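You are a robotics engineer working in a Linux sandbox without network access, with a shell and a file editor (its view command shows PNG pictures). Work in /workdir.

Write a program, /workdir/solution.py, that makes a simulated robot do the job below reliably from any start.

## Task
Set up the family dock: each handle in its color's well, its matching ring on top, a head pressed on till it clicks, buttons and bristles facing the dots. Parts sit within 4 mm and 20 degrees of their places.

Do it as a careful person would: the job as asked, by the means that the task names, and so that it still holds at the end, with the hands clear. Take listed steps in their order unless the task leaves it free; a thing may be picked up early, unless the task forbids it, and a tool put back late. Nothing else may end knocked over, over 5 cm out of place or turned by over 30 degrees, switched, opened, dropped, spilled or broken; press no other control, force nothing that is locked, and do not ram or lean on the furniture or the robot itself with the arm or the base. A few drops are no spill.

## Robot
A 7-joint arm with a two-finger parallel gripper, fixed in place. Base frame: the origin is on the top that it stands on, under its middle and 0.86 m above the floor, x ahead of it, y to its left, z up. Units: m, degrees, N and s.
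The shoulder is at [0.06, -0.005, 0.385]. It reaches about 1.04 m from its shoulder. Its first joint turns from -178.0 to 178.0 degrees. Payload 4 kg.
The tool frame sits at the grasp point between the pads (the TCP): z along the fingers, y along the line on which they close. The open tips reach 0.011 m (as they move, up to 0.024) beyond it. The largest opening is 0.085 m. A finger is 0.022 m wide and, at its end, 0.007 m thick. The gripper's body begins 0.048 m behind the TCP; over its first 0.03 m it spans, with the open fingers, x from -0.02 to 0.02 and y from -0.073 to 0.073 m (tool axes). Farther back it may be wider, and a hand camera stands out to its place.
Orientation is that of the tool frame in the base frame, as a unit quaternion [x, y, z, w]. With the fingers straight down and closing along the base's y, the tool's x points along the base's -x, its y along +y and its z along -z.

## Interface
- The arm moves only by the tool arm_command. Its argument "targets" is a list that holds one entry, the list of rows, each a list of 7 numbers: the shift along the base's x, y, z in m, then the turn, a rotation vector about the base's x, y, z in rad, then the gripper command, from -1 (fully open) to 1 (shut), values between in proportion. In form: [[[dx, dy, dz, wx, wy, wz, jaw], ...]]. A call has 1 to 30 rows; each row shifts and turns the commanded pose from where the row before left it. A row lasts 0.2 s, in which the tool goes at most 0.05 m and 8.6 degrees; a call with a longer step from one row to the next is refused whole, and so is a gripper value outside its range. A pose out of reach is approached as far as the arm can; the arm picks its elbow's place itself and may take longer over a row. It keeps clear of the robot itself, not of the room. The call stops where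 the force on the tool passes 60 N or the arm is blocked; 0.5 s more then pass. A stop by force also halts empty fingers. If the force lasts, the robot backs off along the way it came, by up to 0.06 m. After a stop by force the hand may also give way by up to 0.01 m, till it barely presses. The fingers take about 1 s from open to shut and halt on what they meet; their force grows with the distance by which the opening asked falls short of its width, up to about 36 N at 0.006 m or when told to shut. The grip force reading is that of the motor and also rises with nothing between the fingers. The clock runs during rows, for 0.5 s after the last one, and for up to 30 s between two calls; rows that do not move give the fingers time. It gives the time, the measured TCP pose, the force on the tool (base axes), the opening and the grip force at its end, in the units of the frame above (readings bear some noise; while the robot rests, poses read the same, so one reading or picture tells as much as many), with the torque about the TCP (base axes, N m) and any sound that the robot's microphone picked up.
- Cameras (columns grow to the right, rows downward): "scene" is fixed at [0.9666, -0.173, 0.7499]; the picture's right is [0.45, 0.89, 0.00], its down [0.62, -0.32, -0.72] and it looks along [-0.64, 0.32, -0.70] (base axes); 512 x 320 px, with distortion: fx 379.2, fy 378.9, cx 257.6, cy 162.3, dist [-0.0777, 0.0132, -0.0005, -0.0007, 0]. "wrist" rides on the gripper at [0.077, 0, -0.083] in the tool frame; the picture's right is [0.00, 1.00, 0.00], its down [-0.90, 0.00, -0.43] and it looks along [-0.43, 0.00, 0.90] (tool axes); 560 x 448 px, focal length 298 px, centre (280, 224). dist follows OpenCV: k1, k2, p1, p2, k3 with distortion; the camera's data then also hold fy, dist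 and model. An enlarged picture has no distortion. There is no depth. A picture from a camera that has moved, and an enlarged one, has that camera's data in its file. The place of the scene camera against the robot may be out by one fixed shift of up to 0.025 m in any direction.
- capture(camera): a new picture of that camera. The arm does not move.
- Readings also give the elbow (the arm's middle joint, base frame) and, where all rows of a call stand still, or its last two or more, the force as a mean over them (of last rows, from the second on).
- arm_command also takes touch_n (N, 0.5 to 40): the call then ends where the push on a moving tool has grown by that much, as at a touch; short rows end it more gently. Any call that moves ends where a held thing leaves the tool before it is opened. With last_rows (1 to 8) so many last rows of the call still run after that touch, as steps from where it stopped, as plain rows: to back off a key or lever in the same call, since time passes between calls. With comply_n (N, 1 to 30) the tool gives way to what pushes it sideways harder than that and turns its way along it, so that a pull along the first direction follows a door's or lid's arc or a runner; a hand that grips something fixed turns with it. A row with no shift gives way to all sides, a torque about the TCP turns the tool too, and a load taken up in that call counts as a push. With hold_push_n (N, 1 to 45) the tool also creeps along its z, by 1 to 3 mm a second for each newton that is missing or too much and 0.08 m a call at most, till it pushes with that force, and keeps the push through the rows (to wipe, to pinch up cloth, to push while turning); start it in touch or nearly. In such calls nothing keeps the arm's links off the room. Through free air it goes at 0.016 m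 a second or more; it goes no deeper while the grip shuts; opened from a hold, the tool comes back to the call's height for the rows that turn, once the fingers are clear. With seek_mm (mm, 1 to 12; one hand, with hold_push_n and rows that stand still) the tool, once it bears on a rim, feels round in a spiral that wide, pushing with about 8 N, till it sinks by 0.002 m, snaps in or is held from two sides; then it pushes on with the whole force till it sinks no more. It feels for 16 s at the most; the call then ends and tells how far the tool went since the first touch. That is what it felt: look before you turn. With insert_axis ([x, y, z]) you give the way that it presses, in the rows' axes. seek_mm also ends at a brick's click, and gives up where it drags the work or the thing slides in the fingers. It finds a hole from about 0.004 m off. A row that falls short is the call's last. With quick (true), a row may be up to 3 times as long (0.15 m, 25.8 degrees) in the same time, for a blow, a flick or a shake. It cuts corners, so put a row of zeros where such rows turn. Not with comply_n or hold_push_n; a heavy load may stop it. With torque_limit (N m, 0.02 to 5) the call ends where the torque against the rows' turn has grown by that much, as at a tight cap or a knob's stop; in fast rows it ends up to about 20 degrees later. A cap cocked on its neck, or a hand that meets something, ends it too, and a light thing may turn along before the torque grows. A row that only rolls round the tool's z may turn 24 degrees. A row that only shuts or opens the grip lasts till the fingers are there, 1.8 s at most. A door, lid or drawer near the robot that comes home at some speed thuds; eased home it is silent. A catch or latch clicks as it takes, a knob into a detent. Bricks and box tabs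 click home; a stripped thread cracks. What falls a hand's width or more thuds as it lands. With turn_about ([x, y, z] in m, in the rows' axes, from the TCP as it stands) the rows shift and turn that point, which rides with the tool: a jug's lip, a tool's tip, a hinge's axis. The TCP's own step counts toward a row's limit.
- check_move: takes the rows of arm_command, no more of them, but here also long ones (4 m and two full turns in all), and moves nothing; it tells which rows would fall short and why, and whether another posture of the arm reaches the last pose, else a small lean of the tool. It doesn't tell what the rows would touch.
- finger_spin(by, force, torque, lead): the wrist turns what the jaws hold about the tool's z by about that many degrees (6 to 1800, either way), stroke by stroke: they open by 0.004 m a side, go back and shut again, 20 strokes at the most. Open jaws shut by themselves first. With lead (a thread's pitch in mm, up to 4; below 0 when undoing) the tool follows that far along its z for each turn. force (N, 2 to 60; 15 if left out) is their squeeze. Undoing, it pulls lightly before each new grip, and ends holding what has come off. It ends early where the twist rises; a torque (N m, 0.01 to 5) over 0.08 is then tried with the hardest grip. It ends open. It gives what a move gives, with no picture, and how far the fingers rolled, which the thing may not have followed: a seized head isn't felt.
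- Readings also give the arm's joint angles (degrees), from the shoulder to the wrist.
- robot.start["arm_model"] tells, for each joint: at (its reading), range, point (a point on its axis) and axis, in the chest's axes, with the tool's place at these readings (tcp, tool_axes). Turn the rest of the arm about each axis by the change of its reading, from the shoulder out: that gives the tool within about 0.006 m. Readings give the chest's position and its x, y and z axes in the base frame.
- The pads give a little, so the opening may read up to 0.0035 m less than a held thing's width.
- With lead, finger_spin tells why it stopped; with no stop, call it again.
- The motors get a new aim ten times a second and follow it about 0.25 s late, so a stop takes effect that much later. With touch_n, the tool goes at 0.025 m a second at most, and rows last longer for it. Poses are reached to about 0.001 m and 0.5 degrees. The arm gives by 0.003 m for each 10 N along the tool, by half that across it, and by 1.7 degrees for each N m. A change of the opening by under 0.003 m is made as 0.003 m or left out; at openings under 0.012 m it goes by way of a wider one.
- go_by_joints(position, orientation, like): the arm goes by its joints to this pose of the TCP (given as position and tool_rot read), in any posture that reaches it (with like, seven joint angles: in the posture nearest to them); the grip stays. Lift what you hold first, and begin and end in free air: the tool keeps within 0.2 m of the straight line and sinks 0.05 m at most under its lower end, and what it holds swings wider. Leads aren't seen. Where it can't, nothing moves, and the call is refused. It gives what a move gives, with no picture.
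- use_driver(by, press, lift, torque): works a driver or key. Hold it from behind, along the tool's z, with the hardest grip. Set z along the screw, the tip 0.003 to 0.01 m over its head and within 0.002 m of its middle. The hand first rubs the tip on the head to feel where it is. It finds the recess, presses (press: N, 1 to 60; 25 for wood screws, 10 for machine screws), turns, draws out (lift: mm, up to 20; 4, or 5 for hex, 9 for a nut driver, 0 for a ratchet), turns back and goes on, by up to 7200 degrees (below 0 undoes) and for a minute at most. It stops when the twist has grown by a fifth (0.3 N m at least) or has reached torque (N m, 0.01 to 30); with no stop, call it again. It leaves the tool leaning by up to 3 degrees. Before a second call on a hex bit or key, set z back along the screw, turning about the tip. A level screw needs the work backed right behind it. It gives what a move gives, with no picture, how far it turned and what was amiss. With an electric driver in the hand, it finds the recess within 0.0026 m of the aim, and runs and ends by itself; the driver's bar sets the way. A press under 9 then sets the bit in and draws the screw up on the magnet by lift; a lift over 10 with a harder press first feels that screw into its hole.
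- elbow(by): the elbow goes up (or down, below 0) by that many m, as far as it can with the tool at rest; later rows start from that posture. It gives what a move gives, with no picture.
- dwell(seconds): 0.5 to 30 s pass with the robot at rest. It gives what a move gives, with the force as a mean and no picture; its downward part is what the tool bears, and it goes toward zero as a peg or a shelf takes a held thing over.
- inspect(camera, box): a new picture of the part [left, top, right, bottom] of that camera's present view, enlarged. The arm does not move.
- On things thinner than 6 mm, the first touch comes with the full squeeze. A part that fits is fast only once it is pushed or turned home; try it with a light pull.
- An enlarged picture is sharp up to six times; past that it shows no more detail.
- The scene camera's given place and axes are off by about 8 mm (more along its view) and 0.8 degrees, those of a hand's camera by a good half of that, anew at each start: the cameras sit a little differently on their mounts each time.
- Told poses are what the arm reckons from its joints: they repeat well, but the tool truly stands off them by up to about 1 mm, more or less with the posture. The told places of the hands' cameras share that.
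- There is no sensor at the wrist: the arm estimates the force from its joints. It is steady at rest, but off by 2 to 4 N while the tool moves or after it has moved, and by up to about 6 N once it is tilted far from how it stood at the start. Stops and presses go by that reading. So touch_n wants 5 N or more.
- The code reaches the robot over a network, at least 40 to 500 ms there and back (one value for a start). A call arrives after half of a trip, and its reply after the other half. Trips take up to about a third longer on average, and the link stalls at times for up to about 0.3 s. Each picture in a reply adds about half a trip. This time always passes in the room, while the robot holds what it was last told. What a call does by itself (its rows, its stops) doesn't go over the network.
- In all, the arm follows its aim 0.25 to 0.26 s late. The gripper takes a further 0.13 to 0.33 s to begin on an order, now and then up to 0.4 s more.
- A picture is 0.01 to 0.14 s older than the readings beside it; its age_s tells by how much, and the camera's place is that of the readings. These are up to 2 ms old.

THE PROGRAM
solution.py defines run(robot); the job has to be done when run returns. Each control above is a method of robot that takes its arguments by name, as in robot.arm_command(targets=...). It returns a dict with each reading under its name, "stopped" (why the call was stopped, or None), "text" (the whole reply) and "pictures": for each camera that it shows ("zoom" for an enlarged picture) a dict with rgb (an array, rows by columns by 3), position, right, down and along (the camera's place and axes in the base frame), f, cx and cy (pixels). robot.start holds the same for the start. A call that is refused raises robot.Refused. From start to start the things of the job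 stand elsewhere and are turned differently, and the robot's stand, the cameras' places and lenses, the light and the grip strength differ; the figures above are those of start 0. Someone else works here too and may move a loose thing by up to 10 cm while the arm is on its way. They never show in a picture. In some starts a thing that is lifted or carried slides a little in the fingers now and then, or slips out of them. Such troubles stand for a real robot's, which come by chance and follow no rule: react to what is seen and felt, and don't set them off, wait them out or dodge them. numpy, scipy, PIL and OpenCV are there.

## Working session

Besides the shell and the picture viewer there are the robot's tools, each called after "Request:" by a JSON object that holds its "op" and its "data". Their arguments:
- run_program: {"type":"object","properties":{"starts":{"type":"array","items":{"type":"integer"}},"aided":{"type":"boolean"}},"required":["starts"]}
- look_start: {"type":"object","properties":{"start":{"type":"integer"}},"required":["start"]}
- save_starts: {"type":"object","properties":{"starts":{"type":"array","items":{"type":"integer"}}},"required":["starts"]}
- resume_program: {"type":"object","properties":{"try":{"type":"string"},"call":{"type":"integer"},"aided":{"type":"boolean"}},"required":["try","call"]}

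Start 0 reads:
time_s: 0.0
position: [0.5328, -0.1929, 0.3197]
tool_rot: [-0.001, 1.0, 0.0, 0.001]
wrist_force: [-0.1, -0.1, 0.0]
torque: [0.02, 0.0, 0.0]
gripper_width: 0.0851
grasp_force: 0.1
joint angles: [0.3, 34.4, 38.7, 81.4, -21.9, 71.7, -139.6]
elbow: [0.3008, -0.0051, 0.7301]
chest position: [0.0, 0.0001, 0.3847]
chest axes: [[1.0, 0.0004, 0.0], [-0.0004, 1.0, 0.0], [0.0, 0.0, 1.0]]
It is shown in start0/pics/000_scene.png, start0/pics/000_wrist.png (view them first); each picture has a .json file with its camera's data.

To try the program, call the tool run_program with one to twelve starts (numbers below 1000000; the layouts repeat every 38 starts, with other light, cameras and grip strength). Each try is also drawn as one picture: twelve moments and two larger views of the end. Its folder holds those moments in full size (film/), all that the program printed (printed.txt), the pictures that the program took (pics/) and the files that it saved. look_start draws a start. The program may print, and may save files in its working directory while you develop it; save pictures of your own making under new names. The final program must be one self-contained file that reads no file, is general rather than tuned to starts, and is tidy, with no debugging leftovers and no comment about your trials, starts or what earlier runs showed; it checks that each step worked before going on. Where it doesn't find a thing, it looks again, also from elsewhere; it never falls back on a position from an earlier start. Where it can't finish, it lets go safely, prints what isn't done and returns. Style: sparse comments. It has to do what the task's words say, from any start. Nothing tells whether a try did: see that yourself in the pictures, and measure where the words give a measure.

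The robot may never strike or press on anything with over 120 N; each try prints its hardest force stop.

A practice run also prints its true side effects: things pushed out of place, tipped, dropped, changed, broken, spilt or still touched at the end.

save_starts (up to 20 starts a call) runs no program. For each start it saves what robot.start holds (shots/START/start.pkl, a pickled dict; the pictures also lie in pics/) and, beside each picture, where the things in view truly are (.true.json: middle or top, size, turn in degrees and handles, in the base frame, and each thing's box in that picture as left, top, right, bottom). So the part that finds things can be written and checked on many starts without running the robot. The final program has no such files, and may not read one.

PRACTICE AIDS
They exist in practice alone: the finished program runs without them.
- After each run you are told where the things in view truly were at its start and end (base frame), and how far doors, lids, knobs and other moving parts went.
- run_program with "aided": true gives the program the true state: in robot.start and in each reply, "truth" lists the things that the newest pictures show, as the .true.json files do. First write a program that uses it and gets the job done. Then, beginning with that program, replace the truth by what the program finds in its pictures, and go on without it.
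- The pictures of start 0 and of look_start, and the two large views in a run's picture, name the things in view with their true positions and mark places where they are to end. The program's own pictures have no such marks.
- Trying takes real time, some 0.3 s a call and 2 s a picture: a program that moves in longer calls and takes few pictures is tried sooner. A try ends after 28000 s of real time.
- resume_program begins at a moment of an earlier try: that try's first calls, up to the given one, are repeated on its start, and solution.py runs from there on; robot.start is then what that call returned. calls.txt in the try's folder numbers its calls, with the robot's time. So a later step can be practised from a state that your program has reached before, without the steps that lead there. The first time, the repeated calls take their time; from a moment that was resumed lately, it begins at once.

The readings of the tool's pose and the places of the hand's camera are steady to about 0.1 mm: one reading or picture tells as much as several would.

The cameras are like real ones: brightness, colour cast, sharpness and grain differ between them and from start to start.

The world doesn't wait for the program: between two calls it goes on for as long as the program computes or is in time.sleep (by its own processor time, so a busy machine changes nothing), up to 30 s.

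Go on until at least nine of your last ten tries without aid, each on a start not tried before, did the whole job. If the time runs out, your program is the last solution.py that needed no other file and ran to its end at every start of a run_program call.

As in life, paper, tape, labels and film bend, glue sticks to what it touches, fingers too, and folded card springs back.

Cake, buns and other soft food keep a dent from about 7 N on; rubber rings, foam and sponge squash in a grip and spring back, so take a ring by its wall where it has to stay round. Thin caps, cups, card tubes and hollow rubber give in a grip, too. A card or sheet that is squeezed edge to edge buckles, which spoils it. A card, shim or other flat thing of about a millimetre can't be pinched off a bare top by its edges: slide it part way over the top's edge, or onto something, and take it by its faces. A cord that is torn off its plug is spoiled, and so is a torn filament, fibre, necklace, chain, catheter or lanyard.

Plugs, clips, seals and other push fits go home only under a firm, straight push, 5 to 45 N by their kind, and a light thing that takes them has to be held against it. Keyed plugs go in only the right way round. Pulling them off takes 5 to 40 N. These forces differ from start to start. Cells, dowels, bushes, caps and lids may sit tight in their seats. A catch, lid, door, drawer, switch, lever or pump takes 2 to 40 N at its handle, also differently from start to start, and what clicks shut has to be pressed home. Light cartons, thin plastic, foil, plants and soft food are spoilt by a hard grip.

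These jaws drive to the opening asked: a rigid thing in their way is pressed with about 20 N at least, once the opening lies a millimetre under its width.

```bash
cd /workdir; ls -laR . | head -50; cat start0/pics/*.json
```

```text
.:
total 16
drwxr-xr-x  4 agent agent 4096 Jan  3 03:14 .
drwxr-xr-x 22 root  root  4096 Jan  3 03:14 ..
drwxr-xr-x  2 agent agent 4096 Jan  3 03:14 pics
drwxr-xr-x  3 agent agent 4096 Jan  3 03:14 start0

./pics:
total 8
drwxr-xr-x 2 agent agent 4096 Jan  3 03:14 .
drwxr-xr-x 4 agent agent 4096 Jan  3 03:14 ..

./start0:
total 12
drwxr-xr-x 3 agent agent 4096 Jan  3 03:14 .
drwxr-xr-x 4 agent agent 4096 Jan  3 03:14 ..
drwxr-xr-x 2 agent agent 4096 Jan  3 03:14 pics

./start0/pics:
total 676
drwxr-xr-x 2 agent agent   4096 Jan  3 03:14 .
drwxr-xr-x 3 agent agent   4096 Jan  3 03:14 ..
-rw-r--r-- 1 agent agent    277 Jan  1  1970 000_scene.json
-rw-r--r-- 1 agent agent 294483 Jan  1  1970 000_scene.png
-rw-r--r-- 1 agent agent    195 Jan  1  1970 000_wrist.json
-rw-r--r-- 1 agent agent 378179 Jan  1  1970 000_wrist.png
{"position": [0.9666, -0.173, 0.7499], "right": [0.4531, 0.8915, 0.0], "down": [0.6222, -0.3162, -0.7162], "along": [-0.6385, 0.3245, -0.6979], "f": 379.2, "cx": 257.6, "cy": 162.3, "fy": 378.9, "dist": [-0.0777, 0.0132, -0.0005, -0.0007, 0], "model": "radial", "age_s": 0.118}{"position": [0.4549, -0.1929, 0.402], "right": [-0.0009, 1.0, -0.0007], "down": [0.9024, 0.0012, 0.431], "along": [0.431, -0.0002, -0.9024], "f": 298.5, "cx": 280.0, "cy": 224.0, "age_s": 0.035}
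```

View /workdir/start0/pics/000_scene.png

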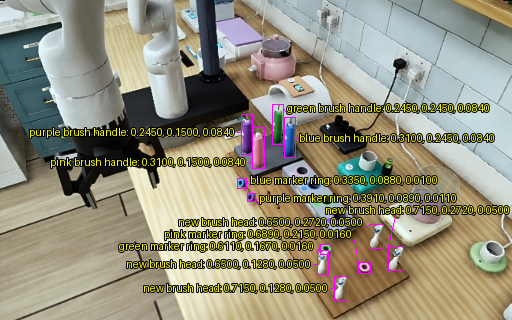

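View /workdir/start0/pics/000_wrist.png

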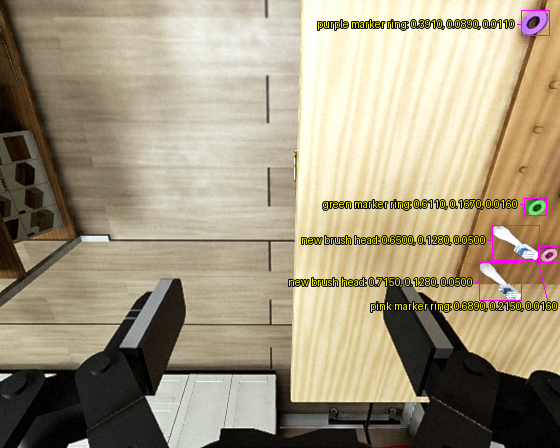

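Request:
{"op": "save_starts", "data": {"starts": [0,1,2,3,4,5,6,7,8,9,10,11,12,13,14,15,16,17,18,19]}}

```text
shots/0: start.pkl, pics/000_scene.true.json, pics/000_wrist.true.json
shots/1: start.pkl, pics/000_scene.true.json, pics/000_wrist.true.json
shots/2: start.pkl, pics/000_scene.true.json, pics/000_wrist.true.json
shots/3: start.pkl, pics/000_scene.true.json, pics/000_wrist.true.json
shots/4: start.pkl, pics/000_scene.true.json, pics/000_wrist.true.json
shots/5: start.pkl, pics/000_scene.true.json, pics/000_wrist.true.json
shots/6: start.pkl, pics/000_scene.true.json, pics/000_wrist.true.json
shots/7: start.pkl, pics/000_scene.true.json, pics/000_wrist.true.json
shots/8: start.pkl, pics/000_scene.true.json, pics/000_wrist.true.json
shots/9: start.pkl, pics/000_scene.true.json, pics/000_wrist.true.json
shots/10: start.pkl, pics/000_scene.true.json, pics/000_wrist.true.json
shots/11: start.pkl, pics/000_scene.true.json, pics/000_wrist.true.json
shots/12: start.pkl, pics/000_scene.true.json, pics/000_wrist.true.json
shots/13: start.pkl, pics/000_scene.true.json, pics/000_wrist.true.json
shots/14: start.pkl, pics/000_scene.true.json, pics/000_wrist.true.json
shots/15: start.pkl, pics/000_scene.true.json, pics/000_wrist.true.json
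shots/16: start.pkl, pics/000_scene.true.json, pics/000_wrist.true.json
shots/17: start.pkl, pics/000_scene.true.json, pics/000_wrist.true.json
shots/18: start.pkl, pics/000_scene.true.json, pics/000_wrist.true.json
shots/19: start.pkl, pics/000_scene.true.json, pics/000_wrist.true.json
```

Request:
{"op": "look_start", "data": {"start": 1}}

```text
time_s: 0.0
position: [0.3262, 0.4097, 0.3437]
tool_rot: [0.0, 1.0, -0.001, 0.0]
wrist_force: [0.0, -0.1, 0.0]
torque: [-0.07, 0.06, 0.05]
gripper_width: 0.0853
grasp_force: 0.1
joint angles: [53.4, 27.5, -5.5, 82.2, 2.8, 70.5, 120.8]
elbow: [0.18, 0.152, 0.758]
chest position: [-0.0, -0.0, 0.3846]
chest axes: [[1.0, 0.0, 0.0], [0.0, 1.0, 0.0], [0.0, 0.0, 1.0]]
pictures: runs/002_start1/pics/000_scene.png, runs/002_start1/pics/000_wrist.png
```

```bash
cd /workdir; cat shots/0/pics/000_scene.true.json; echo; cat shots/1/pics/000_scene.true.json; python3 -c "
import pickle
d=pickle.load(open('shots/0/start.pkl','rb'))
for k,v in d.items():
    if k!='pictures': print(k,v)
for k,v in d['pictures'].items(): print(k,{a:b for a,b in v.items() if a!='rgb'})
"; nproc; free -g; python3 -c "import cv2,scipy,numpy;print(cv2.__version__,scipy.__version__,numpy.__version__)"; pip list 2>/dev/null
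```

```text
{"time_s": 0.0, "things": [{"name": "pink brush handle", "centre": [0.31, 0.15, 0.084], "size": [0.027, 0.027, 0.144], "yaw": 0.0, "tilt": 0, "foot_top_z": [0.012, 0.156], "box": [252, 127, 264, 168]}, {"name": "pink marker ring", "centre": [0.689, 0.215, 0.016], "size": [0.022, 0.022, 0.008], "yaw": -45.0, "tilt": 0, "foot_top_z": [0.012, 0.02], "box": [358, 262, 370, 273]}, {"name": "blue brush handle", "centre": [0.31, 0.245, 0.084], "size": [0.027, 0.027, 0.144], "yaw": 0.0, "tilt": 0, "foot_top_z": [0.012, 0.156], "box": [284, 117, 295, 157]}, {"name": "blue marker ring", "centre": [0.335, 0.088, 0.01], "size": [0.022, 0.022, 0.008], "yaw": 128.0, "tilt": 49, "foot_top_z": [-0.003, 0.024], "box": [237, 178, 246, 188]}, {"name": "green brush handle", "centre": [0.245, 0.245, 0.084], "size": [0.027, 0.027, 0.144], "yaw": 0.0, "tilt": 0, "foot_top_z": [0.012, 0.156], "box": [272, 104, 283, 144]}, {"name": "green marker ring", "centre": [0.611, 0.167, 0.016], "size": [0.022, 0.022, 0.008], "yaw": 127.0, "tilt": 0, "foot_top_z": [0.012, 0.02], "box": [320, 244, 331, 254]}, {"name": "purple brush handle", "centre": [0.245, 0.15, 0.084], "size": [0.027, 0.027, 0.144], "yaw": 0.0, "tilt": 0, "foot_top_z": [0.012, 0.156], "box": [241, 114, 252, 154]}, {"name": "purple marker ring", "centre": [0.391, 0.089, 0.011], "size": [0.022, 0.022, 0.008], "yaw": 170.0, "tilt": 53, "foot_top_z": [-0.003, 0.025], "box": [247, 193, 255, 201]}, {"name": "new brush head", "centre": [0.65, 0.128, 0.05], "size": [0.016, 0.02, 0.075], "yaw": 0.0, "tilt": 0, "foot_top_z": [0.012, 0.087], "box": [317, 250, 328, 274]}, {"name": "new brush head", "centre": [0.715, 0.128, 0.05], "size": [0.016, 0.02, 0.075], "yaw": 0.0, "tilt": 0, "foot_top_z": [0.012, 0.087], "box": [334, 276, 347, 300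]}, {"name": "new brush head", "centre": [0.65, 0.272, 0.05], "size": [0.016, 0.02, 0.075], "yaw": 0.0, "tilt": 0, "foot_top_z": [0.012, 0.087], "box": [369, 224, 383, 248]}, {"name": "new brush head", "centre": [0.715, 0.272, 0.05], "size": [0.016, 0.02, 0.075], "yaw": 0.0, "tilt": 0, "foot_top_z": [0.012, 0.087], "box": [388, 246, 403, 270]}]}
{"time_s": 0.0, "things": [{"name": "pink brush handle", "centre": [0.078, 0.361, 0.084], "size": [0.027, 0.027, 0.144], "yaw": 45.0, "tilt": 0, "foot_top_z": [0.012, 0.156], "box": [227, 118, 237, 149]}, {"name": "pink marker ring", "centre": [0.223, 0.42, 0.011], "size": [0.022, 0.022, 0.008], "yaw": -92.0, "tilt": 53, "foot_top_z": [-0.004, 0.026], "box": [227, 186, 233, 194]}, {"name": "blue brush handle", "centre": [0.011, 0.428, 0.084], "size": [0.027, 0.027, 0.144], "yaw": 45.0, "tilt": 0, "foot_top_z": [0.012, 0.156], "box": [256, 110, 264, 140]}, {"name": "blue marker ring", "centre": [0.31, 0.646, 0.016], "size": [0.022, 0.022, 0.008], "yaw": -112.0, "tilt": 0, "foot_top_z": [0.012, 0.02], "box": [286, 237, 293, 246]}, {"name": "green brush handle", "centre": [-0.035, 0.382, 0.084], "size": [0.027, 0.027, 0.144], "yaw": 45.0, "tilt": 0, "foot_top_z": [0.012, 0.156], "box": [248, 95, 258, 126]}, {"name": "green marker ring", "centre": [0.246, 0.54, 0.016], "size": [0.022, 0.022, 0.008], "yaw": 167.0, "tilt": 0, "foot_top_z": [0.012, 0.02], "box": [259, 206, 268, 213]}, {"name": "purple brush handle", "centre": [0.032, 0.315, 0.084], "size": [0.027, 0.027, 0.144], "yaw": 45.0, "tilt": 0, "foot_top_z": [0.012, 0.156], "box": [220, 104, 230, 130]}, {"name": "purple marker ring", "centre": [0.146, 0.629, 0.016], "size": [0.022, 0.022, 0.008], "yaw": 118.0, "tilt": 0, "foot_top_z": [0.012, 0.02], "box": [300, 189, 308, 197]},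 {"name": "new brush head", "centre": [0.334, 0.585, 0.05], "size": [0.016, 0.02, 0.075], "yaw": 45.0, "tilt": 0, "foot_top_z": [0.012, 0.087], "box": [263, 228, 269, 244]}, {"name": "new brush head", "centre": [0.38, 0.631, 0.05], "size": [0.016, 0.02, 0.075], "yaw": 45.0, "tilt": 0, "foot_top_z": [0.012, 0.087], "box": [272, 249, 279, 265]}, {"name": "new brush head", "centre": [0.232, 0.687, 0.05], "size": [0.016, 0.02, 0.075], "yaw": 45.0, "tilt": 0, "foot_top_z": [0.012, 0.087], "box": [310, 211, 318, 227]}, {"name": "new brush head", "centre": [0.278, 0.733, 0.05], "size": [0.016, 0.02, 0.075], "yaw": 45.0, "tilt": 0, "foot_top_z": [0.012, 0.087], "box": [320, 231, 329, 246]}, {"name": "family dock", "centre": [0.143, 0.536, 0.028], "size": [0.236, 0.066, 0.032], "yaw": 45.0, "tilt": 0, "foot_top_z": [0.012, 0.044], "box": [252, 144, 303, 217]}, {"name": "toothbrush parts board", "centre": [0.166, 0.513, 0.015], "size": [0.54, 0.2, 0.03], "yaw": 45.0, "tilt": 0, "foot_top_z": [0.0, 0.03], "box": [208, 116, 336, 279]}]}stopped None
text time_s: 0.0
position: [0.5328, -0.1929, 0.3197]
tool_rot: [-0.001, 1.0, 0.0, 0.001]
wrist_force: [-0.1, -0.1, 0.0]
torque: [0.02, 0.0, 0.0]
gripper_width: 0.0851
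grasp_force: 0.1
joint angles: [0.3, 34.4, 38.7, 81.4, -21.9, 71.7, -139.6]
elbow: [0.3008, -0.0051, 0.7301]
chest position: [0.0, 0.0001, 0.3847]
chest axes: [[1.0, 0.0004, 0.0], [-0.0004, 1.0, 0.0], [0.0, 0.0, 1.0]]
time_s 0.0
position [0.5328, -0.1929, 0.3197]
tool_rot [-0.001, 1.0, 0.0, 0.001]
wrist_force [-0.1, -0.1, 0.0]
torque [0.02, 0.0, 0.0]
gripper_width 0.0851
grasp_force 0.1
joint angles [0.3, 34.4, 38.7, 81.4, -21.9, 71.7, -139.6]
elbow [0.3008, -0.0051, 0.7301]
chest position [0.0, 0.0001, 0.3847]
chest axes [[1.0, 0.0004, 0.0], [-0.0004, 1.0, 0.0], [0.0, 0.0, 1.0]]
arm_model {'at': [0.31, 34.42, 38.69, 81.39, -21.87, 71.73, -139.63], 'range': [[-175.0, 175.0], [-126.0, 126.0], [-175.0, 175.0], [2.0, 145.0], [-175.0, 175.0], [-117.0, 117.0], [-175.0, 175.0]], 'point': [[0.06, 0.0, -0.1283], [0.06, -0.0054, 0.0], [0.179, -0.0111, 0.1736], [0.3012, -0.0055, 0.3449], [0.4555, -0.1285, 0.2774], [0.5323, -0.1934, 0.2443], [0.5326, -0.1933, 0.0769]], 'axis': [[0.0, 0.0, 1.0], [-0.0054, 1.0, 0.0], [-0.5653, -0.0031, -0.8249], [0.5114, 0.7833, -0.3534], [-0.7246, 0.6142, 0.3127], [0.6467, 0.7627, 0.0005], [-0.001, 0.0002, 1.0]], 'slides': [False, False, False, False, False, False, False], 'tcp': [0.5327, -0.1934, -0.0652], 'tool_axes': [[-1.0, -0.0012, -0.001], [-0.0012, 1.0, -0.0002], [0.001, -0.0002, -1.0]]}
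scene {'position': array([ 0.9666, -0.173 ,  0.7499]), 'right': array([0.4531, 0.8915, 0.    ]), 'down': array([ 0.6222, -0.3162, -0.7162]), 'along': array([-0.6385,  0.3245, -0.6979]), 'f': 379.2, 'cx': 257.6, 'cy': 162.3, 'fy': 378.9, 'dist': array([-0.0777,  0.0132, -0.0005, -0.0007,  0.    ]), 'model': 'radial', 'age_s': 0.118}
wrist {'position': array([ 0.4549, -0.1929,  0.402 ]), 'right': array([-9.e-04,  1.e+00, -7.e-04]), 'down': array([0.9024, 0.0012, 0.431 ]), 'along': array([ 4.310e-01, -2.000e-04, -9.024e-01]), 'f': 298.5, 'cx': 280.0, 'cy': 224.0, 'age_s': 0.035}
2
               total        used        free      shared  buff/cache   available
Mem:               3           0           3           0           0           3
Swap:              0           0           0
4.12.0 1.16.1 2.3.5
```

```bash
cd /workdir; mkdir -p tmp; python3 -c "
from PIL import Image
for nm,rng in (('a',range(0,9)),('b',range(9,18))):
    W=Image.new('RGB',(512*3,320*3))
    for j,i in enumerate(rng):
        W.paste(Image.open(f'shots/{i}/pics/000_scene.png'),((j%3)*512,(j//3)*320))
    W.save(f'tmp/m{nm}.png')
"
```

```text
(no output)
```

View /workdir/tmp/ma.png

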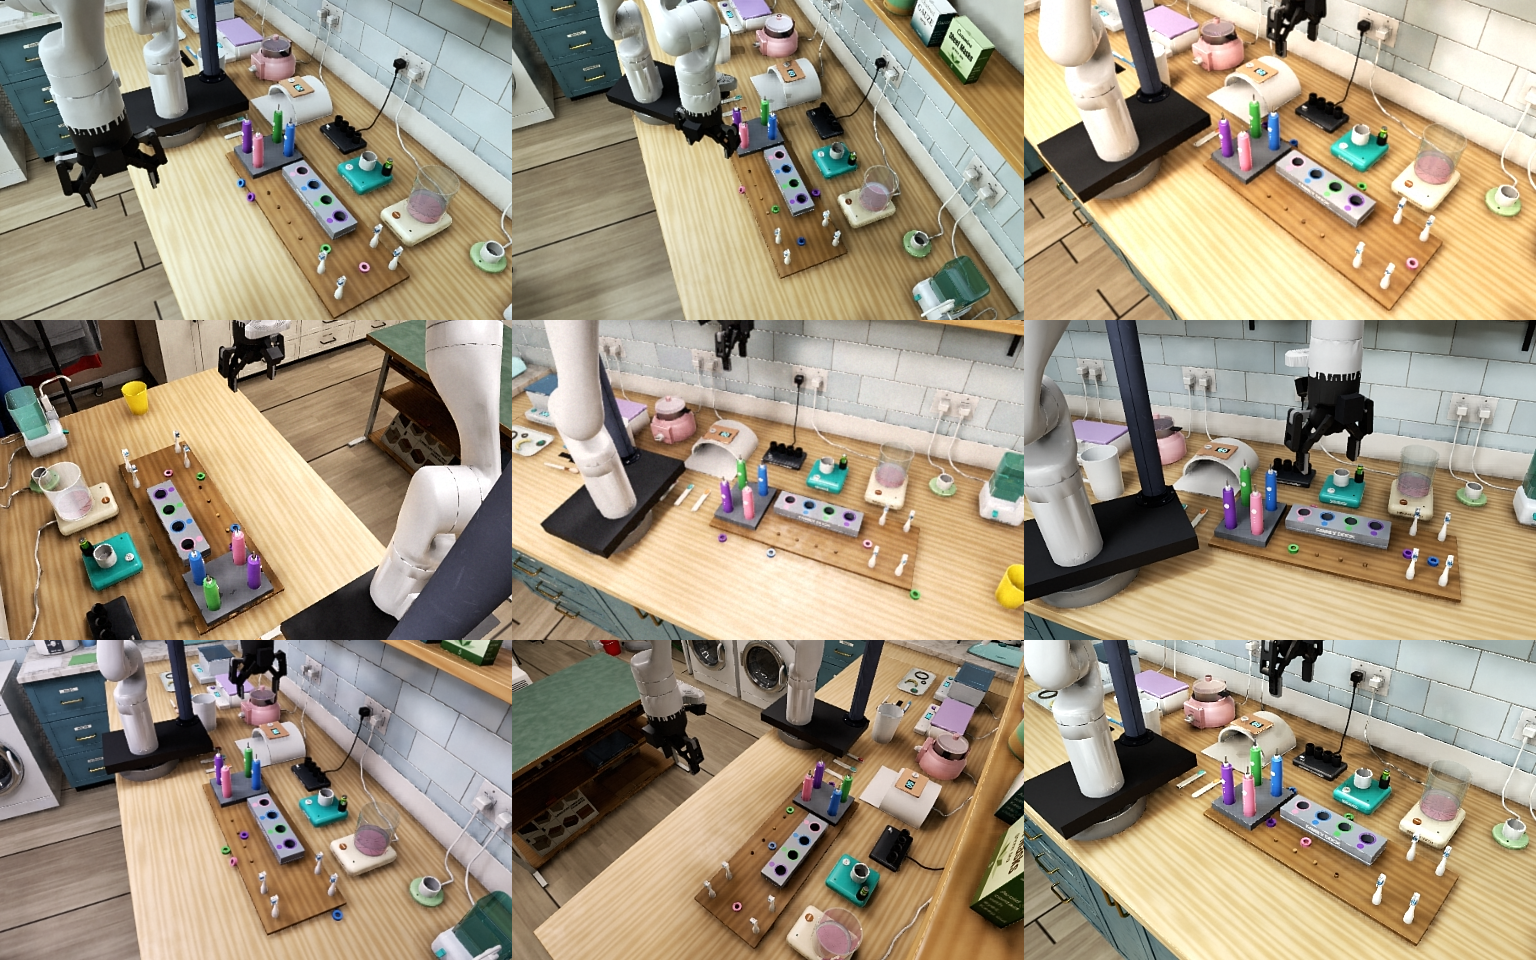

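Request:
{"op": "save_starts", "data": {"starts": [20,21,22,23,24,25,26,27,28,29,30,31,32,33,34,35,36,37,38,39]}}

```text
shots/20: start.pkl, pics/000_scene.true.json, pics/000_wrist.true.json
shots/21: start.pkl, pics/000_scene.true.json, pics/000_wrist.true.json
shots/22: start.pkl, pics/000_scene.true.json, pics/000_wrist.true.json
shots/23: start.pkl, pics/000_scene.true.json, pics/000_wrist.true.json
shots/24: start.pkl, pics/000_scene.true.json, pics/000_wrist.true.json
shots/25: start.pkl, pics/000_scene.true.json, pics/000_wrist.true.json
shots/26: start.pkl, pics/000_scene.true.json, pics/000_wrist.true.json
shots/27: start.pkl, pics/000_scene.true.json, pics/000_wrist.true.json
shots/28: start.pkl, pics/000_scene.true.json, pics/000_wrist.true.json
shots/29: start.pkl, pics/000_scene.true.json, pics/000_wrist.true.json
shots/30: start.pkl, pics/000_scene.true.json, pics/000_wrist.true.json
shots/31: start.pkl, pics/000_scene.true.json, pics/000_wrist.true.json
shots/32: start.pkl, pics/000_scene.true.json, pics/000_wrist.true.json
shots/33: start.pkl, pics/000_scene.true.json, pics/000_wrist.true.json
shots/34: start.pkl, pics/000_scene.true.json, pics/000_wrist.true.json
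shots/35: start.pkl, pics/000_scene.true.json, pics/000_wrist.true.json
shots/36: start.pkl, pics/000_scene.true.json, pics/000_wrist.true.json
shots/37: start.pkl, pics/000_scene.true.json, pics/000_wrist.true.json
shots/38: start.pkl, pics/000_scene.true.json, pics/000_wrist.true.json
shots/39: start.pkl, pics/000_scene.true.json, pics/000_wrist.true.json
```

View /workdir/runs/002_start1/pics/000_scene.png

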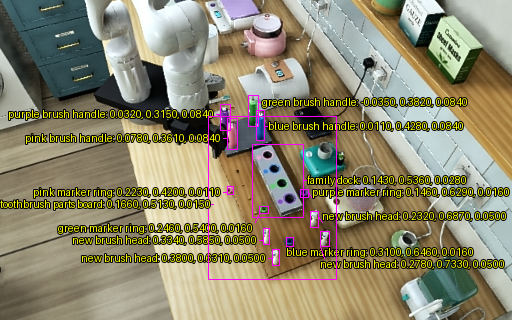

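```bash
cd /workdir; cat > tmp/lay.py <<'E'
import json,pickle,numpy as np
for s in range(40):
    T={}
    L=[]
    for c in ('scene','wrist'):
        for t in json.load(open(f'shots/{s}/pics/000_{c}.true.json'))['things']:
            if not any(t['name']==u['name'] and t['centre']==u['centre'] for u in L): L.append(t)
    d=pickle.load(open(f'shots/{s}/start.pkl','rb'))
    hs=[t for t in L if 'handle' in t['name']]
    b=[t for t in L if 'board' in t['name']]
    yaw=hs[0]['yaw']; a=np.radians(yaw)
    R=np.array([[np.cos(a),-np.sin(a)],[np.sin(a),np.cos(a)]])
    if b: o=np.array(b[0]['centre'][:2])
    else:
        p=[t for t in hs if 'pink' in t['name']][0]; o=np.array(p['centre'][:2])-R@np.array([-0.17,-0.045])
    print(s,'yaw',yaw,'o',o.round(3),'board' if b else '-', 'tcp',d['position'],'cam',d['pictures']['scene']['position'].round(2))
    out=[]
    for t in L:
        if 'board' in t['name']: continue
        p=R.T@(np.array(t['centre'][:2])-o)
        if s<2 or 'ring' in t['name']:
            out.append(f"{t['name'][:8]}({p[0]*1e3:.0f},{p[1]*1e3:.0f},{t['centre'][2]*1e3:.0f} t{t['tilt']} y{(t['yaw']-yaw)%360:.0f})")
    print('    ',' '.join(out))
    print('    ',' '.join(f"{t['name'][:2]}({(R.T@(np.array(t['centre'][:2])-o)*1e3).round().astype(int).tolist()},{t['yaw']-yaw:.0f})" for t in L if 'ring' not in t['name'] and 'board' not in t['name']))
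E
python3 tmp/lay.py
```

```text
0 yaw 0.0 o [0.48  0.195] - tcp [0.5328, -0.1929, 0.3197] cam [ 0.97 -0.17  0.75]
     pink bru(-170,-45,84 t0 y0) pink mar(209,20,16 t0 y315) blue bru(-170,50,84 t0 y0) blue mar(-145,-107,10 t49 y128) green br(-235,50,84 t0 y0) green ma(131,-28,16 t0 y127) purple b(-235,-45,84 t0 y0) purple m(-89,-106,11 t53 y170) new brus(170,-67,50 t0 y0) new brus(235,-67,50 t0 y0) new brus(170,77,50 t0 y0) new brus(235,77,50 t0 y0)
     pi([-170, -45],0) bl([-170, 50],0) gr([-235, 50],0) pu([-235, -45],0) ne([170, -67],0) ne([235, -67],0) ne([170, 77],0) ne([235, 77],0)
1 yaw 45.0 o [0.166 0.513] board tcp [0.3262, 0.4097, 0.3437] cam [0.77 0.76 1.08]
     pink bru(-170,-45,84 t0 y0) pink mar(-25,-106,11 t53 y223) blue bru(-170,49,84 t0 y0) blue mar(196,-8,16 t0 y203) green br(-235,49,84 t0 y0) green ma(76,-37,16 t0 y122) purple b(-235,-45,84 t0 y0) purple m(68,96,16 t0 y73) new brus(170,-68,50 t0 y0) new brus(235,-68,50 t0 y0) new brus(170,76,50 t0 y0) new brus(235,76,50 t0 y0) family d(-0,33,28 t0 y0)
     pi([-170, -45],0) bl([-170, 49],0) gr([-235, 49],0) pu([-235, -45],0) ne([170, -68],0) ne([235, -68],0) ne([170, 76],0) ne([235, 76],0) fa([0, 33],0)
2 yaw 0.0 o [0.43  0.245] - tcp [0.2912, 0.3356, 0.308] cam [ 0.77 -0.22  0.74]
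     pink mar(250,7,16 t0 y70) blue mar(-162,112,4 t0 y330) green ma(54,111,4 t0 y250) purple m(-266,114,4 t0 y124)Traceback (most recent call last):
  File "/workdir/tmp/lay.py", line 24, in <module>
    print('    ',' '.join(f"{t['name'][:2]}({(R.T@(np.array(t['centre'][:2])-o)*1e3).round().astype(int).tolist()},{t['yaw']-yaw:.0f})" for t in L if 'ring' not in t['name'] and 'board' not in t['name']))
                 ~~~~~~~~^^^^^^^^^^^^^^^^^^^^^^^^^^^^^^^^^^^^^^^^^^^^^^^^^^^^^^^^^^^^^^^^^^^^^^^^^^^^^^^^^^^^^^^^^^^^^^^^^^^^^^^^^^^^^^^^^^^^^^^^^^^^^^^^^^^^^^^^^^^^^^^^^^^^^^^^^^^^^^^^^^^^^^^^^^^^^^^^^^
  File "/workdir/tmp/lay.py", line 24, in <genexpr>
    print('    ',' '.join(f"{t['name'][:2]}({(R.T@(np.array(t['centre'][:2])-o)*1e3).round().astype(int).tolist()},{t['yaw']-yaw:.0f})" for t in L if 'ring' not in t['name'] and 'board' not in t['name']))
                                                                                                                    ~^^^^^^^
KeyError: 'yaw'
```

```bash
cd /workdir; cat > tmp/lay.py <<'E'
import json,pickle,numpy as np
for s in range(40):
    L=[]
    for c in ('scene','wrist'):
        for t in json.load(open(f'shots/{s}/pics/000_{c}.true.json'))['things']:
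            if 'yaw' not in t:
                if s<4: print(t)
                continue
            if not any(t['name']==u['name'] and t['centre']==u['centre'] for u in L): L.append(t)
    d=pickle.load(open(f'shots/{s}/start.pkl','rb'))
    hs=[t for t in L if 'handle' in t['name']]
    b=[t for t in L if 'board' in t['name']]
    yaw=hs[0]['yaw']; a=np.radians(yaw)
    R=np.array([[np.cos(a),-np.sin(a)],[np.sin(a),np.cos(a)]])
    if b: o=np.array(b[0]['centre'][:2])
    else:
        p=[t for t in hs if 'pink' in t['name']][0]; o=np.array(p['centre'][:2])-R@np.array([-0.17,-0.045])
    out=[]
    sig=[]
    for t in L:
        if 'board' in t['name']: continue
        p=R.T@(np.array(t['centre'][:2])-o)
        if 'ring' in t['name']:
            out.append(f"{t['name'][:2]}({p[0]*1e3:.0f},{p[1]*1e3:.0f},{t['centre'][2]*1e3:.0f},t{t['tilt']})")
        else:
            ref={'pi':[(-170,-45)],'bl':[(-170,50)],'gr':[(-235,50)],'pu':[(-235,-45)],'ne':[(170,-67),(235,-67),(170,77),(235,77)],'fa':[(0,33)]}.get(t['name'][:2],[(0,0)])
            e=min(np.hypot(p[0]*1e3-r[0],p[1]*1e3-r[1]) for r in ref)
            if e>2 or abs(t['yaw']-yaw)>1: sig.append((t['name'],(p*1e3).round(),t['yaw']-yaw))
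    print(s,'yaw',yaw,'o',o.round(3),'tcp',np.round(d['position'],2),' '.join(out),sig)
E
python3 tmp/lay.py
```

```text
0 yaw 0.0 o [0.48  0.195] tcp [ 0.53 -0.19  0.32] pi(209,20,16,t0) bl(-145,-107,10,t49) gr(131,-28,16,t0) pu(-89,-106,11,t53) []
1 yaw 45.0 o [0.166 0.513] tcp [0.33 0.41 0.34] pi(-25,-106,11,t53) bl(196,-8,16,t0) gr(76,-37,16,t0) pu(68,96,16,t0) []
{'name': 'shaker start key', 'centre': [0.385, 0.41, 0.035], 'moves': 'slides', 'axis': [0.0, 0.0, -1.0], 'now': -0.0, 'shut_open': [0.0, 0.003], 'box': [315, 143, 324, 149]}
{'name': 'shaker cradle', 'centre': [0.402, 0.455, 0.049], 'moves': 'turns', 'axis': [0.0, 1.0, 0.0], 'pivot': [0.402, 0.455, 0.037], 'now': -0.0, 'shut_open': [0.0, 8.0], 'box': [327, 124, 347, 145]}
{'name': 'charger switch', 'centre': [0.21, 0.465, 0.027], 'handles': [[0.21, 0.463, 0.03]], 'moves': 'turns', 'axis': [-1.0, 0.0, 0.0], 'pivot': [0.21, 0.468, 0.02], 'now': -0.0, 'shut_open': [0.0, 50.0]}
{'name': 'shaker start key', 'centre': [0.385, 0.41, 0.035], 'moves': 'slides', 'axis': [0.0, 0.0, -1.0], 'now': -0.0, 'shut_open': [0.0, 0.003], 'box': [329, 220, 345, 235]}
{'name': 'shaker cradle', 'centre': [0.402, 0.455, 0.049], 'moves': 'turns', 'axis': [0.0, 1.0, 0.0], 'pivot': [0.402, 0.455, 0.037], 'now': -0.0, 'shut_open': [0.0, 8.0], 'box': [355, 225, 395, 267]}
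{'name': 'charger switch', 'centre': [0.21, 0.465, 0.027], 'handles': [[0.21, 0.463, 0.03]], 'moves': 'turns', 'axis': [-1.0, 0.0, 0.0], 'pivot': [0.21, 0.468, 0.02], 'now': -0.0, 'shut_open': [0.0, 50.0], 'box': [394, 71, 404, 84]}
2 yaw 0.0 o [0.43  0.245] tcp [0.29 0.34 0.31] pi(250,7,16,t0) bl(-162,112,4,t0) gr(54,111,4,t0) pu(-266,114,4,t0) []
3 yaw 0.0 o [0.48  0.245] tcp [0.54 0.03 0.3 ] pi(165,-9,16,t0) bl(-83,-80,16,t0) gr(111,-79,16,t0) []
4 yaw 0.0 o [0.53  0.195] tcp [0.23 0.38 0.36] pi(148,-11,16,t0) bl(-76,-120,4,t0) gr(282,-105,4,t0) pu(-214,-124,4,t180) [('battery charger plug', array([-200.,  431.]), 0.0), ('brush washer plug', array([-140.,  431.]), 0.0), ('nail lamp', array([-390.,  188.]), 0.0)]
5 yaw 45.0 o [0.166 0.513] tcp [0.26 0.41 0.29] bl(216,-11,16,t0) gr(-80,-63,16,t0) pu(163,-3,16,t0) []
6 yaw 0.0 o [0.48  0.245] tcp [0.29 0.31 0.33] pi(60,-105,12,t58) bl(287,65,4,t0) gr(12,-111,4,t0) pu(-9,-50,16,t0) []
7 yaw 0.0 o [0.48  0.245] tcp [ 0.58 -0.    0.28] pi(220,5,16,t0) bl(27,-30,16,t0) gr(-108,-62,16,t0) []
8 yaw 0.0 o [0.48  0.245] tcp [0.38 0.26 0.34] pi(-23,-28,16,t0) bl(-158,95,16,t0) gr(-2,113,4,t0) pu(-121,-28,16,t0) []
9 yaw 45.0 o [0.201 0.477] tcp [-0.    0.45  0.32] pi(-220,-109,10,t90) bl(287,8,4,t180) gr(-174,114,4,t0) pu(130,-89,16,t0) [('brush washer plug', array([-140.,  432.]), 0.0)]
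10 yaw 45.0 o [0.201 0.477] tcp [-0.14  0.44  0.3 ] pi(-125,118,4,t180) bl(102,-32,16,t0) gr(-50,-85,16,t0) pu(5,99,16,t0) [('battery charger plug', array([-200.,  432.]), 0.0), ('brush washer plug', array([-140.,  432.]), 0.0)]
11 yaw 0.0 o [0.53  0.195] tcp [ 0.53 -0.1   0.35] pi(250,-21,16,t0) bl(181,32,16,t0) gr(-218,-106,11,t53) pu(113,-113,4,t0) []
12 yaw 45.0 o [0.236 0.513] tcp [-0.04  0.47  0.36] pi(-85,-97,16,t0) bl(130,-113,4,t0) gr(73,-111,10,t90) pu(219,-106,12,t58) [('battery charger plug', array([-200.,  431.]), 0.0), ('brush washer plug', array([-140.,  431.]), 0.0)]
13 yaw 0.0 o [0.43  0.245] tcp [0.54 0.03 0.3 ] pi(83,-113,4,t0) bl(168,-12,16,t0) gr(267,-24,16,t0) pu(-102,112,4,t0) []
14 yaw 0.0 o [0.53  0.195] tcp [0.39 0.37 0.31] pi(1,-83,16,t0) bl(123,-64,16,t0) gr(-57,-69,16,t0) pu(173,21,16,t0) [('brush washer plug', array([-140.,  431.]), 0.0), ('battery charger plug', array([-200.,  431.]), 0.0)]
15 yaw 0.0 o [0.53  0.195] tcp [ 0.49 -0.24  0.34] pi(65,110,10,t90) bl(21,-114,4,t0) gr(-28,93,16,t0) pu(-30,-85,16,t0) []
16 yaw 0.0 o [0.48  0.245] tcp [0.16 0.43 0.34] pi(254,1,16,t0) bl(-132,-114,4,t0) gr(260,-114,4,t0) pu(176,14,16,t0) [('battery charger plug', array([-200.,  432.]), 0.0), ('nail lamp', array([-390.,  188.]), 0.0)]
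17 yaw 45.0 o [0.166 0.513] tcp [0.15 0.43 0.37] pi(73,-77,16,t0) bl(-8,-114,4,t0) gr(-80,117,4,t0) pu(-32,121,4,t0) []
18 yaw 45.0 o [0.166 0.513] tcp [-0.12  0.45  0.32] pi(-185,176,4,t0) bl(229,3,16,t0) gr(-76,-30,16,t0) pu(-173,-114,4,t0) [('battery charger plug', array([-200.,  431.]), 0.0), ('nail lamp', array([-391.,  187.]), 0.0)]
19 yaw 45.0 o [0.166 0.513] tcp [0.12 0.46 0.26] pi(187,-28,16,t0) bl(216,19,16,t0) gr(-31,-96,16,t0) pu(-120,98,16,t0) []
20 yaw 0.0 o [0.48  0.245] tcp [0.15 0.44 0.35] pi(-126,-115,4,t0) bl(-193,121,4,t0) gr(188,21,16,t0) pu(77,111,10,t90) [('battery charger plug', array([-200.,  432.]), 0.0), ('nail lamp', array([-390.,  188.]), 0.0)]
21 yaw 0.0 o [0.48  0.245] tcp [ 0.55 -0.18  0.29] pi(-67,-38,16,t0) bl(150,24,16,t0) gr(231,21,16,t0) pu(-151,108,10,t90) []
22 yaw 0.0 o [0.48  0.245] tcp [ 0.48 -0.05  0.37] pi(158,18,16,t0) bl(233,-12,16,t0) gr(156,114,4,t0) pu(-263,106,11,t63) []
23 yaw 0.0 o [0.48  0.245] tcp [ 0.52 -0.05  0.32] pi(-39,120,4,t180) bl(-194,-96,16,t0) gr(295,-53,4,t180) pu(-94,-86,16,t0) []
24 yaw 0.0 o [0.48  0.245] tcp [0.46 0.   0.36] pi(254,37,16,t0) bl(-216,-94,16,t0) gr(3,-98,16,t0) pu(-97,-36,16,t0) []
25 yaw 0.0 o [0.48  0.245] tcp [0.54 0.06 0.32] pi(233,27,16,t0) bl(128,-79,16,t0) gr(30,95,16,t0) pu(-164,99,16,t0) []
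26 yaw 0.0 o [0.48  0.245] tcp [0.14 0.4  0.27] pi(151,38,16,t0) bl(41,95,16,t0) gr(-285,-37,4,t0) pu(-224,-106,11,t51) [('nail lamp', array([-390.,  188.]), 0.0), ('battery charger plug', array([-200.,  431.]), 0.0)]
27 yaw 45.0 o [0.166 0.513] tcp [0.14 0.48 0.32] pi(113,-42,16,t0) bl(237,-28,16,t0) gr(-58,-48,16,t0) pu(-125,-47,16,t0) []
28 yaw 0.0 o [0.48  0.245] tcp [0.2  0.47 0.27] pi(74,-113,4,t0) bl(32,-37,16,t0) gr(-204,-106,11,t61) pu(-230,99,16,t0) [('battery charger plug', array([-200.,  432.]), 0.0), ('brush washer plug', array([-140.,  432.]), 0.0)]
29 yaw 0.0 o [0.43  0.245] tcp [ 0.52 -0.15  0.37] pi(58,-66,16,t0) bl(277,-54,11,t50) gr(-34,127,4,t180) pu(40,-112,4,t0) []
30 yaw 45.0 o [0.201 0.477] tcp [-0.    0.46  0.31] pi(202,-116,4,t0) bl(-12,94,16,t0) gr(-53,-74,16,t0) pu(-285,12,4,t0) [('battery charger', array([-180.,  248.]), 0.0)]
31 yaw 0.0 o [0.48  0.245] tcp [0.41 0.36 0.33] pi(-128,106,11,t52) bl(234,11,16,t0) gr(-232,99,16,t0) pu(-252,-112,4,t0) [('rechargeable battery', array([ 16., 241.]), 90.0)]
32 yaw 0.0 o [0.48  0.245] tcp [0.18 0.4  0.29] pi(-208,-105,12,t58) bl(-125,-99,16,t0) gr(101,113,4,t0) pu(154,33,16,t0) [('nail lamp', array([-390.,  188.]), 0.0), ('battery charger plug', array([-200.,  432.]), 0.0)]
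33 yaw -90.0 o [ 0.245 -0.43 ] tcp [-0.09 -0.42  0.27] pi(76,-90,16,t0) bl(-197,-160,4,t0) gr(-106,-124,4,t180) pu(34,113,4,t0) []
34 yaw 45.0 o [0.166 0.513] tcp [-0.01  0.5   0.28] pi(268,26,16,t0) bl(217,-15,16,t0) gr(65,-112,4,t0) pu(108,96,16,t0) []
35 yaw 45.0 o [0.166 0.513] tcp [0.14 0.44 0.32] pi(96,-115,4,t0) bl(146,30,16,t0) gr(102,-47,16,t0) pu(-267,-92,16,t0) []
36 yaw 0.0 o [0.48  0.245] tcp [0.31 0.42 0.33] pi(-72,114,4,t0) bl(197,2,16,t0) gr(-130,-92,16,t0) pu(249,15,16,t0) [('brush washer plug', array([-140.,  432.]), 0.0), ('battery charger plug', array([-200.,  432.]), 0.0)]
37 yaw 0.0 o [0.53  0.195] tcp [0.32 0.33 0.35] pi(-35,-34,16,t0) bl(40,-111,4,t0) gr(94,-35,16,t0) pu(-48,113,4,t0) [('battery charger plug', array([-200.,  432.]), 0.0), ('brush washer plug', array([-140.,  432.]), 0.0)]
38 yaw 0.0 o [0.48  0.195] tcp [0.3  0.37 0.33] pi(209,20,16,t0) bl(-145,-107,10,t49) gr(131,-28,16,t0) pu(-89,-106,11,t53) [('battery charger plug', array([-200.,  431.]), 0.0), ('brush washer plug', array([-140.,  431.]), 0.0)]
39 yaw 45.0 o [0.166 0.513] tcp [0.23 0.46 0.32] pi(-25,-106,11,t53) bl(196,-8,16,t0) gr(76,-37,16,t0) pu(68,96,16,t0) []
```

```bash
cd /workdir; cat > lib0.py <<'E'
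import numpy as np, cv2, json, time
from scipy.spatial.transform import Rotation as Rot

def unit(v):
    v=np.asarray(v,float); return v/np.linalg.norm(v)

class Arm:
    def __init__(s,robot):
        s.r=robot; s.last=robot.start
        s.p=np.array(robot.start['position'],float); s.R=Rot.from_quat(robot.start['tool_rot']).as_matrix(); s.jaw=-1.0
    def take(s,rep):
        s.last=rep
        if 'position' in rep:
            s.p=np.array(rep['position'],float); s.R=Rot.from_quat(rep['tool_rot']).as_matrix()
        return rep
    def rows(s,p,R,step=0.04,ang=8.0,jaw=None):
        d=np.asarray(p,float)-s.p; w=Rot.from_matrix(R@s.R.T).as_rotvec()
        n=int(max(1,np.ceil(np.linalg.norm(d)/step),np.ceil(np.degrees(np.linalg.norm(w))/ang)))
        j=s.jaw if jaw is None else jaw
        return [[*(d/n),*(w/n),j] for _ in range(n)]
    def send(s,rows,**kw):
        rep=None
        for i in range(0,len(rows),30):
            rep=s.take(s.r.arm_command(targets=[[[float(x) for x in r] for r in rows[i:i+30]]],**kw))
            if rep['stopped']: print('STOP',rep['stopped']); break
        s.jaw=rows[-1][6]
        return rep
    def go(s,p,R=None,step=0.04,ang=8.0,jaw=None,**kw):
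        return s.send(s.rows(p,s.R if R is None else R,step,ang,jaw),**kw)

def down(yaw_deg,pitch_deg=0):
    # tool x (camera side) points to azimuth yaw
    a=np.radians(yaw_deg); x=np.array([np.cos(a),np.sin(a),0]); z=np.array([0,0,-1.]); y=np.cross(z,x)
    R=np.c_[x,y,z]
    return R@Rot.from_euler('y',pitch_deg,degrees=True).as_matrix()
CAMP=np.array([0.077,0,-0.083]); CAMZ=unit([-0.43,0,0.90])
def view(target,dist,R):
    return np.asarray(target)-R@CAMZ*dist-R@CAMP
E
cat > ex1.py <<'E'
def run(robot):
    A=Arm(robot)
    o=np.array([0.48,0.195,0])
    def shot(t,d,R,boxes):
        rep=A.go(view(t,d,R),R)
        print(rep['text'], list(rep['pictures']))
        if 'wrist' not in rep['pictures']: robot.capture(camera='wrist')
        for b in boxes:
            z=robot.inspect(camera='wrist',box=b)
            print({k:(v if k!='rgb' else v.shape) for k,v in z['pictures']['zoom'].items()})
    shot(o+[0,0,0.02],0.45,down(180,25),[[140,112,420,336]])
    shot(o+[0,0.033,0.04],0.22,down(180,25),[[140,112,420,336]])
    shot(o+[0.2,0.0,0.04],0.28,down(180,25),[[140,112,420,336]])
    A.go(A.p+[0,0,0.1])
    shot(o+[-0.2,0.0,0.1],0.3,down(270,-10),[[140,112,420,336]])
    shot(o+[0,0.033,0.04],0.3,down(270,-10),[[140,112,420,336]])
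    shot(o+[0.2,0,0.04],0.3,down(270,-10),[[140,112,420,336]])
E
cat lib0.py ex1.py > solution.py
```

```text
(no output)
```

Request:
{"op": "run_program", "data": {"starts": [0], "aided": true}}

```text
start 0: the program ran to its end; ended at 16 s after 19 calls; force stops 0; side effects: none; picture: runs/004_start0/film.png
truly, at the start (base frame, m): pink brush handle middle [0.31, 0.15, 0.084], turned 0.0 degrees; pink marker ring middle [0.689, 0.215, 0.016], turned -45.0 degrees; blue brush handle middle [0.31, 0.245, 0.084], turned 0.0 degrees; blue marker ring middle [0.335, 0.088, 0.01], turned 128.0 degrees; green brush handle middle [0.245, 0.245, 0.084], turned 0.0 degrees; green marker ring middle [0.611, 0.167, 0.016], turned 127.0 degrees; purple brush handle middle [0.245, 0.15, 0.084], turned 0.0 degrees; purple marker ring middle [0.391, 0.089, 0.011], turned 170.0 degrees; new brush head middle [0.65, 0.128, 0.05], turned 0.0 degrees; new brush head middle [0.715, 0.128, 0.05], turned 0.0 degrees; new brush head middle [0.65, 0.272, 0.05], turned 0.0 degrees; new brush head middle [0.715, 0.272, 0.05], turned 0.0 degrees
truly, at the end (base frame, m): pink brush handle middle [0.31, 0.15, 0.084], turned 0.0 degrees; pink marker ring middle [0.689, 0.215, 0.016], turned -45.0 degrees; blue brush handle middle [0.31, 0.245, 0.084], turned 0.0 degrees; blue marker ring middle [0.335, 0.088, 0.01], turned 128.0 degrees; green brush handle middle [0.245, 0.245, 0.084], turned 0.0 degrees; green marker ring middle [0.611, 0.167, 0.016], turned 127.0 degrees; purple brush handle middle [0.245, 0.15, 0.084], turned 0.0 degrees; purple marker ring middle [0.391, 0.089, 0.011], turned 170.0 degrees; new brush head middle [0.65, 0.128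, 0.05], turned 0.0 degrees; new brush head middle [0.715, 0.128, 0.05], turned 0.0 degrees; new brush head middle [0.65, 0.272, 0.05], turned 0.0 degrees; new brush head middle [0.715, 0.272, 0.05], turned 0.0 degrees; family dock middle [0.48, 0.228, 0.028], turned 0.0 degrees; brush washer key middle [0.62, 0.36, 0.038], slid to -0.0 (shut 0.0, open 0.003); toothbrush parts board middle [0.48, 0.195, 0.015], turned 0.0 degrees; beaker middle [0.97, 0.16, 0.043], turned 90.0 degrees
truly, parts that move: shaker start key slides from 0 (shut) to 3 (open) mm: -0 at the start, -0 to -0 on the way, -0 at the end; brush washer key slides from 0 (shut) to 3 (open) mm: -0 at the start, -0 to -0 on the way, -0 at the end; shaker cradle turns from 0 (shut) to 8 (open) degrees: -0 at the start, -0 to -0 on the way, -0 at the end
rn about the tool's z of: [0.0, -360.0]
chest position: [0.0, 0.0001, 0.3847]
chest axes: [[1.0, 0.0, 0.0], [0.0, 1.0, 0.0], [0.0, 0.0, 1.0]] []
{'position': array([0.5521, 0.2139, 0.2829]), 'right': array([-0.0062,  1.    ,  0.0029]), 'down': array([0.9999, 0.0061, 0.0126]), 'along': array([ 0.0125,  0.003 , -0.9999]), 'f': 597.0, 'cx': 280.0, 'cy': 224.0, 'age_s': 0.048, 'rgb': (448, 560, 3)}
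time_s: 12.0
position: [0.2806, 0.1101, 0.2765]
tool_rot: [0.706, -0.703, -0.061, -0.064]
wrist_force: [-0.9, 0.4, 0.1]
torque: [-0.13, -0.1, -0.24]
gripper_width: 0.0851
grasp_force: 0.0
joint angles: [94.2, 26.8, 107.6, 136.4, -40.8, 62.2, -51.0]
elbow: [0.0589, 0.1961, 0.758]
joints allow a turn about the tool's z of: [170.0, 0.0]
chest position: [0.0, 0.0001, 0.3847]
chest axes: [[1.0, 0.0, 0.0], [0.0, 1.0, 0.0], [0.0, 0.0, 1.0]] []
{'position': array([0.2808, 0.0193, 0.3441]), 'right': array([-1.    , -0.0027, -0.004 ]), 'down': array([-0.0045,  0.8146,  0.58  ]), 'along': array([ 0.0018,  0.58  , -0.8146]), 'f': 597.0, 'cx': 280.0, 'cy': 224.0, 'age_s': 0.041, 'rgb': (448, 560, 3)}
time_s: 14.0
position: [0.48, 0.1447, 0.2148]
tool_rot: [0.705, -0.704, -0.061, -0.06]
wrist_force: [-1.2, -0.3, -0.9]
torque: [-0.12, -0.2, -0.18]
gripper_width: 0.0851
grasp_force: 0.0
joint angles: [54.7, 48.0, 70.5, 107.5, -59.5, 70.1, -50.8]
elbow: [0.251, 0.2531, 0.6618]
joints allow a turn about the tool's z of: [130.0, -340.0]
chest position: [0.0, 0.0001, 0.3847]
chest axes: [[1.0, 0.0, 0.0], [0.0, 1.0, 0.0], [0.0, 0.0, 1.0]] []
{'position': array([0.4799, 0.0543, 0.284 ]), 'right': array([-1.0e+00, -5.0e-04,  1.5e-03]), 'down': array([4.000e-04, 8.159e-01, 5.782e-01]), 'along': array([-0.0015,  0.5782, -0.8159]), 'f': 597.0, 'cx': 280.0, 'cy': 224.0, 'age_s': 0.03, 'rgb': (448, 560, 3)}
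time_s: 16.0
position: [0.6801, 0.1108, 0.2162]
tool_rot: [0.705, -0.704, -0.062, -0.057]
wrist_force: [-0.9, -1.7, -0.7]
torque: [0.17, -0.15, -0.13]
gripper_width: 0.0851
grasp_force: 0.1
joint angles: [29.1, 63.3, 63.3, 61.2, -62.5, 86.5, -65.9]
elbow: [0.3951, 0.177, 0.569]
joints allow a turn about the tool's z of: [110.0, -290.0]
chest position: [0.0, 0.0001, 0.3847]
chest axes: [[1.0, 0.0, 0.0], [0.0, 1.0, 0.0], [0.0, 0.0, 1.0]] []
{'position': array([0.6804, 0.0197, 0.2843]), 'right': array([-1.0e+00, -5.0e-04,  3.7e-03]), 'down': array([0.0017, 0.8164, 0.5774]), 'along': array([-0.0033,  0.5774, -0.8164]), 'f': 597.0, 'cx': 280.0, 'cy': 224.0, 'age_s': 0.025, 'rgb': (448, 560, 3)}
```

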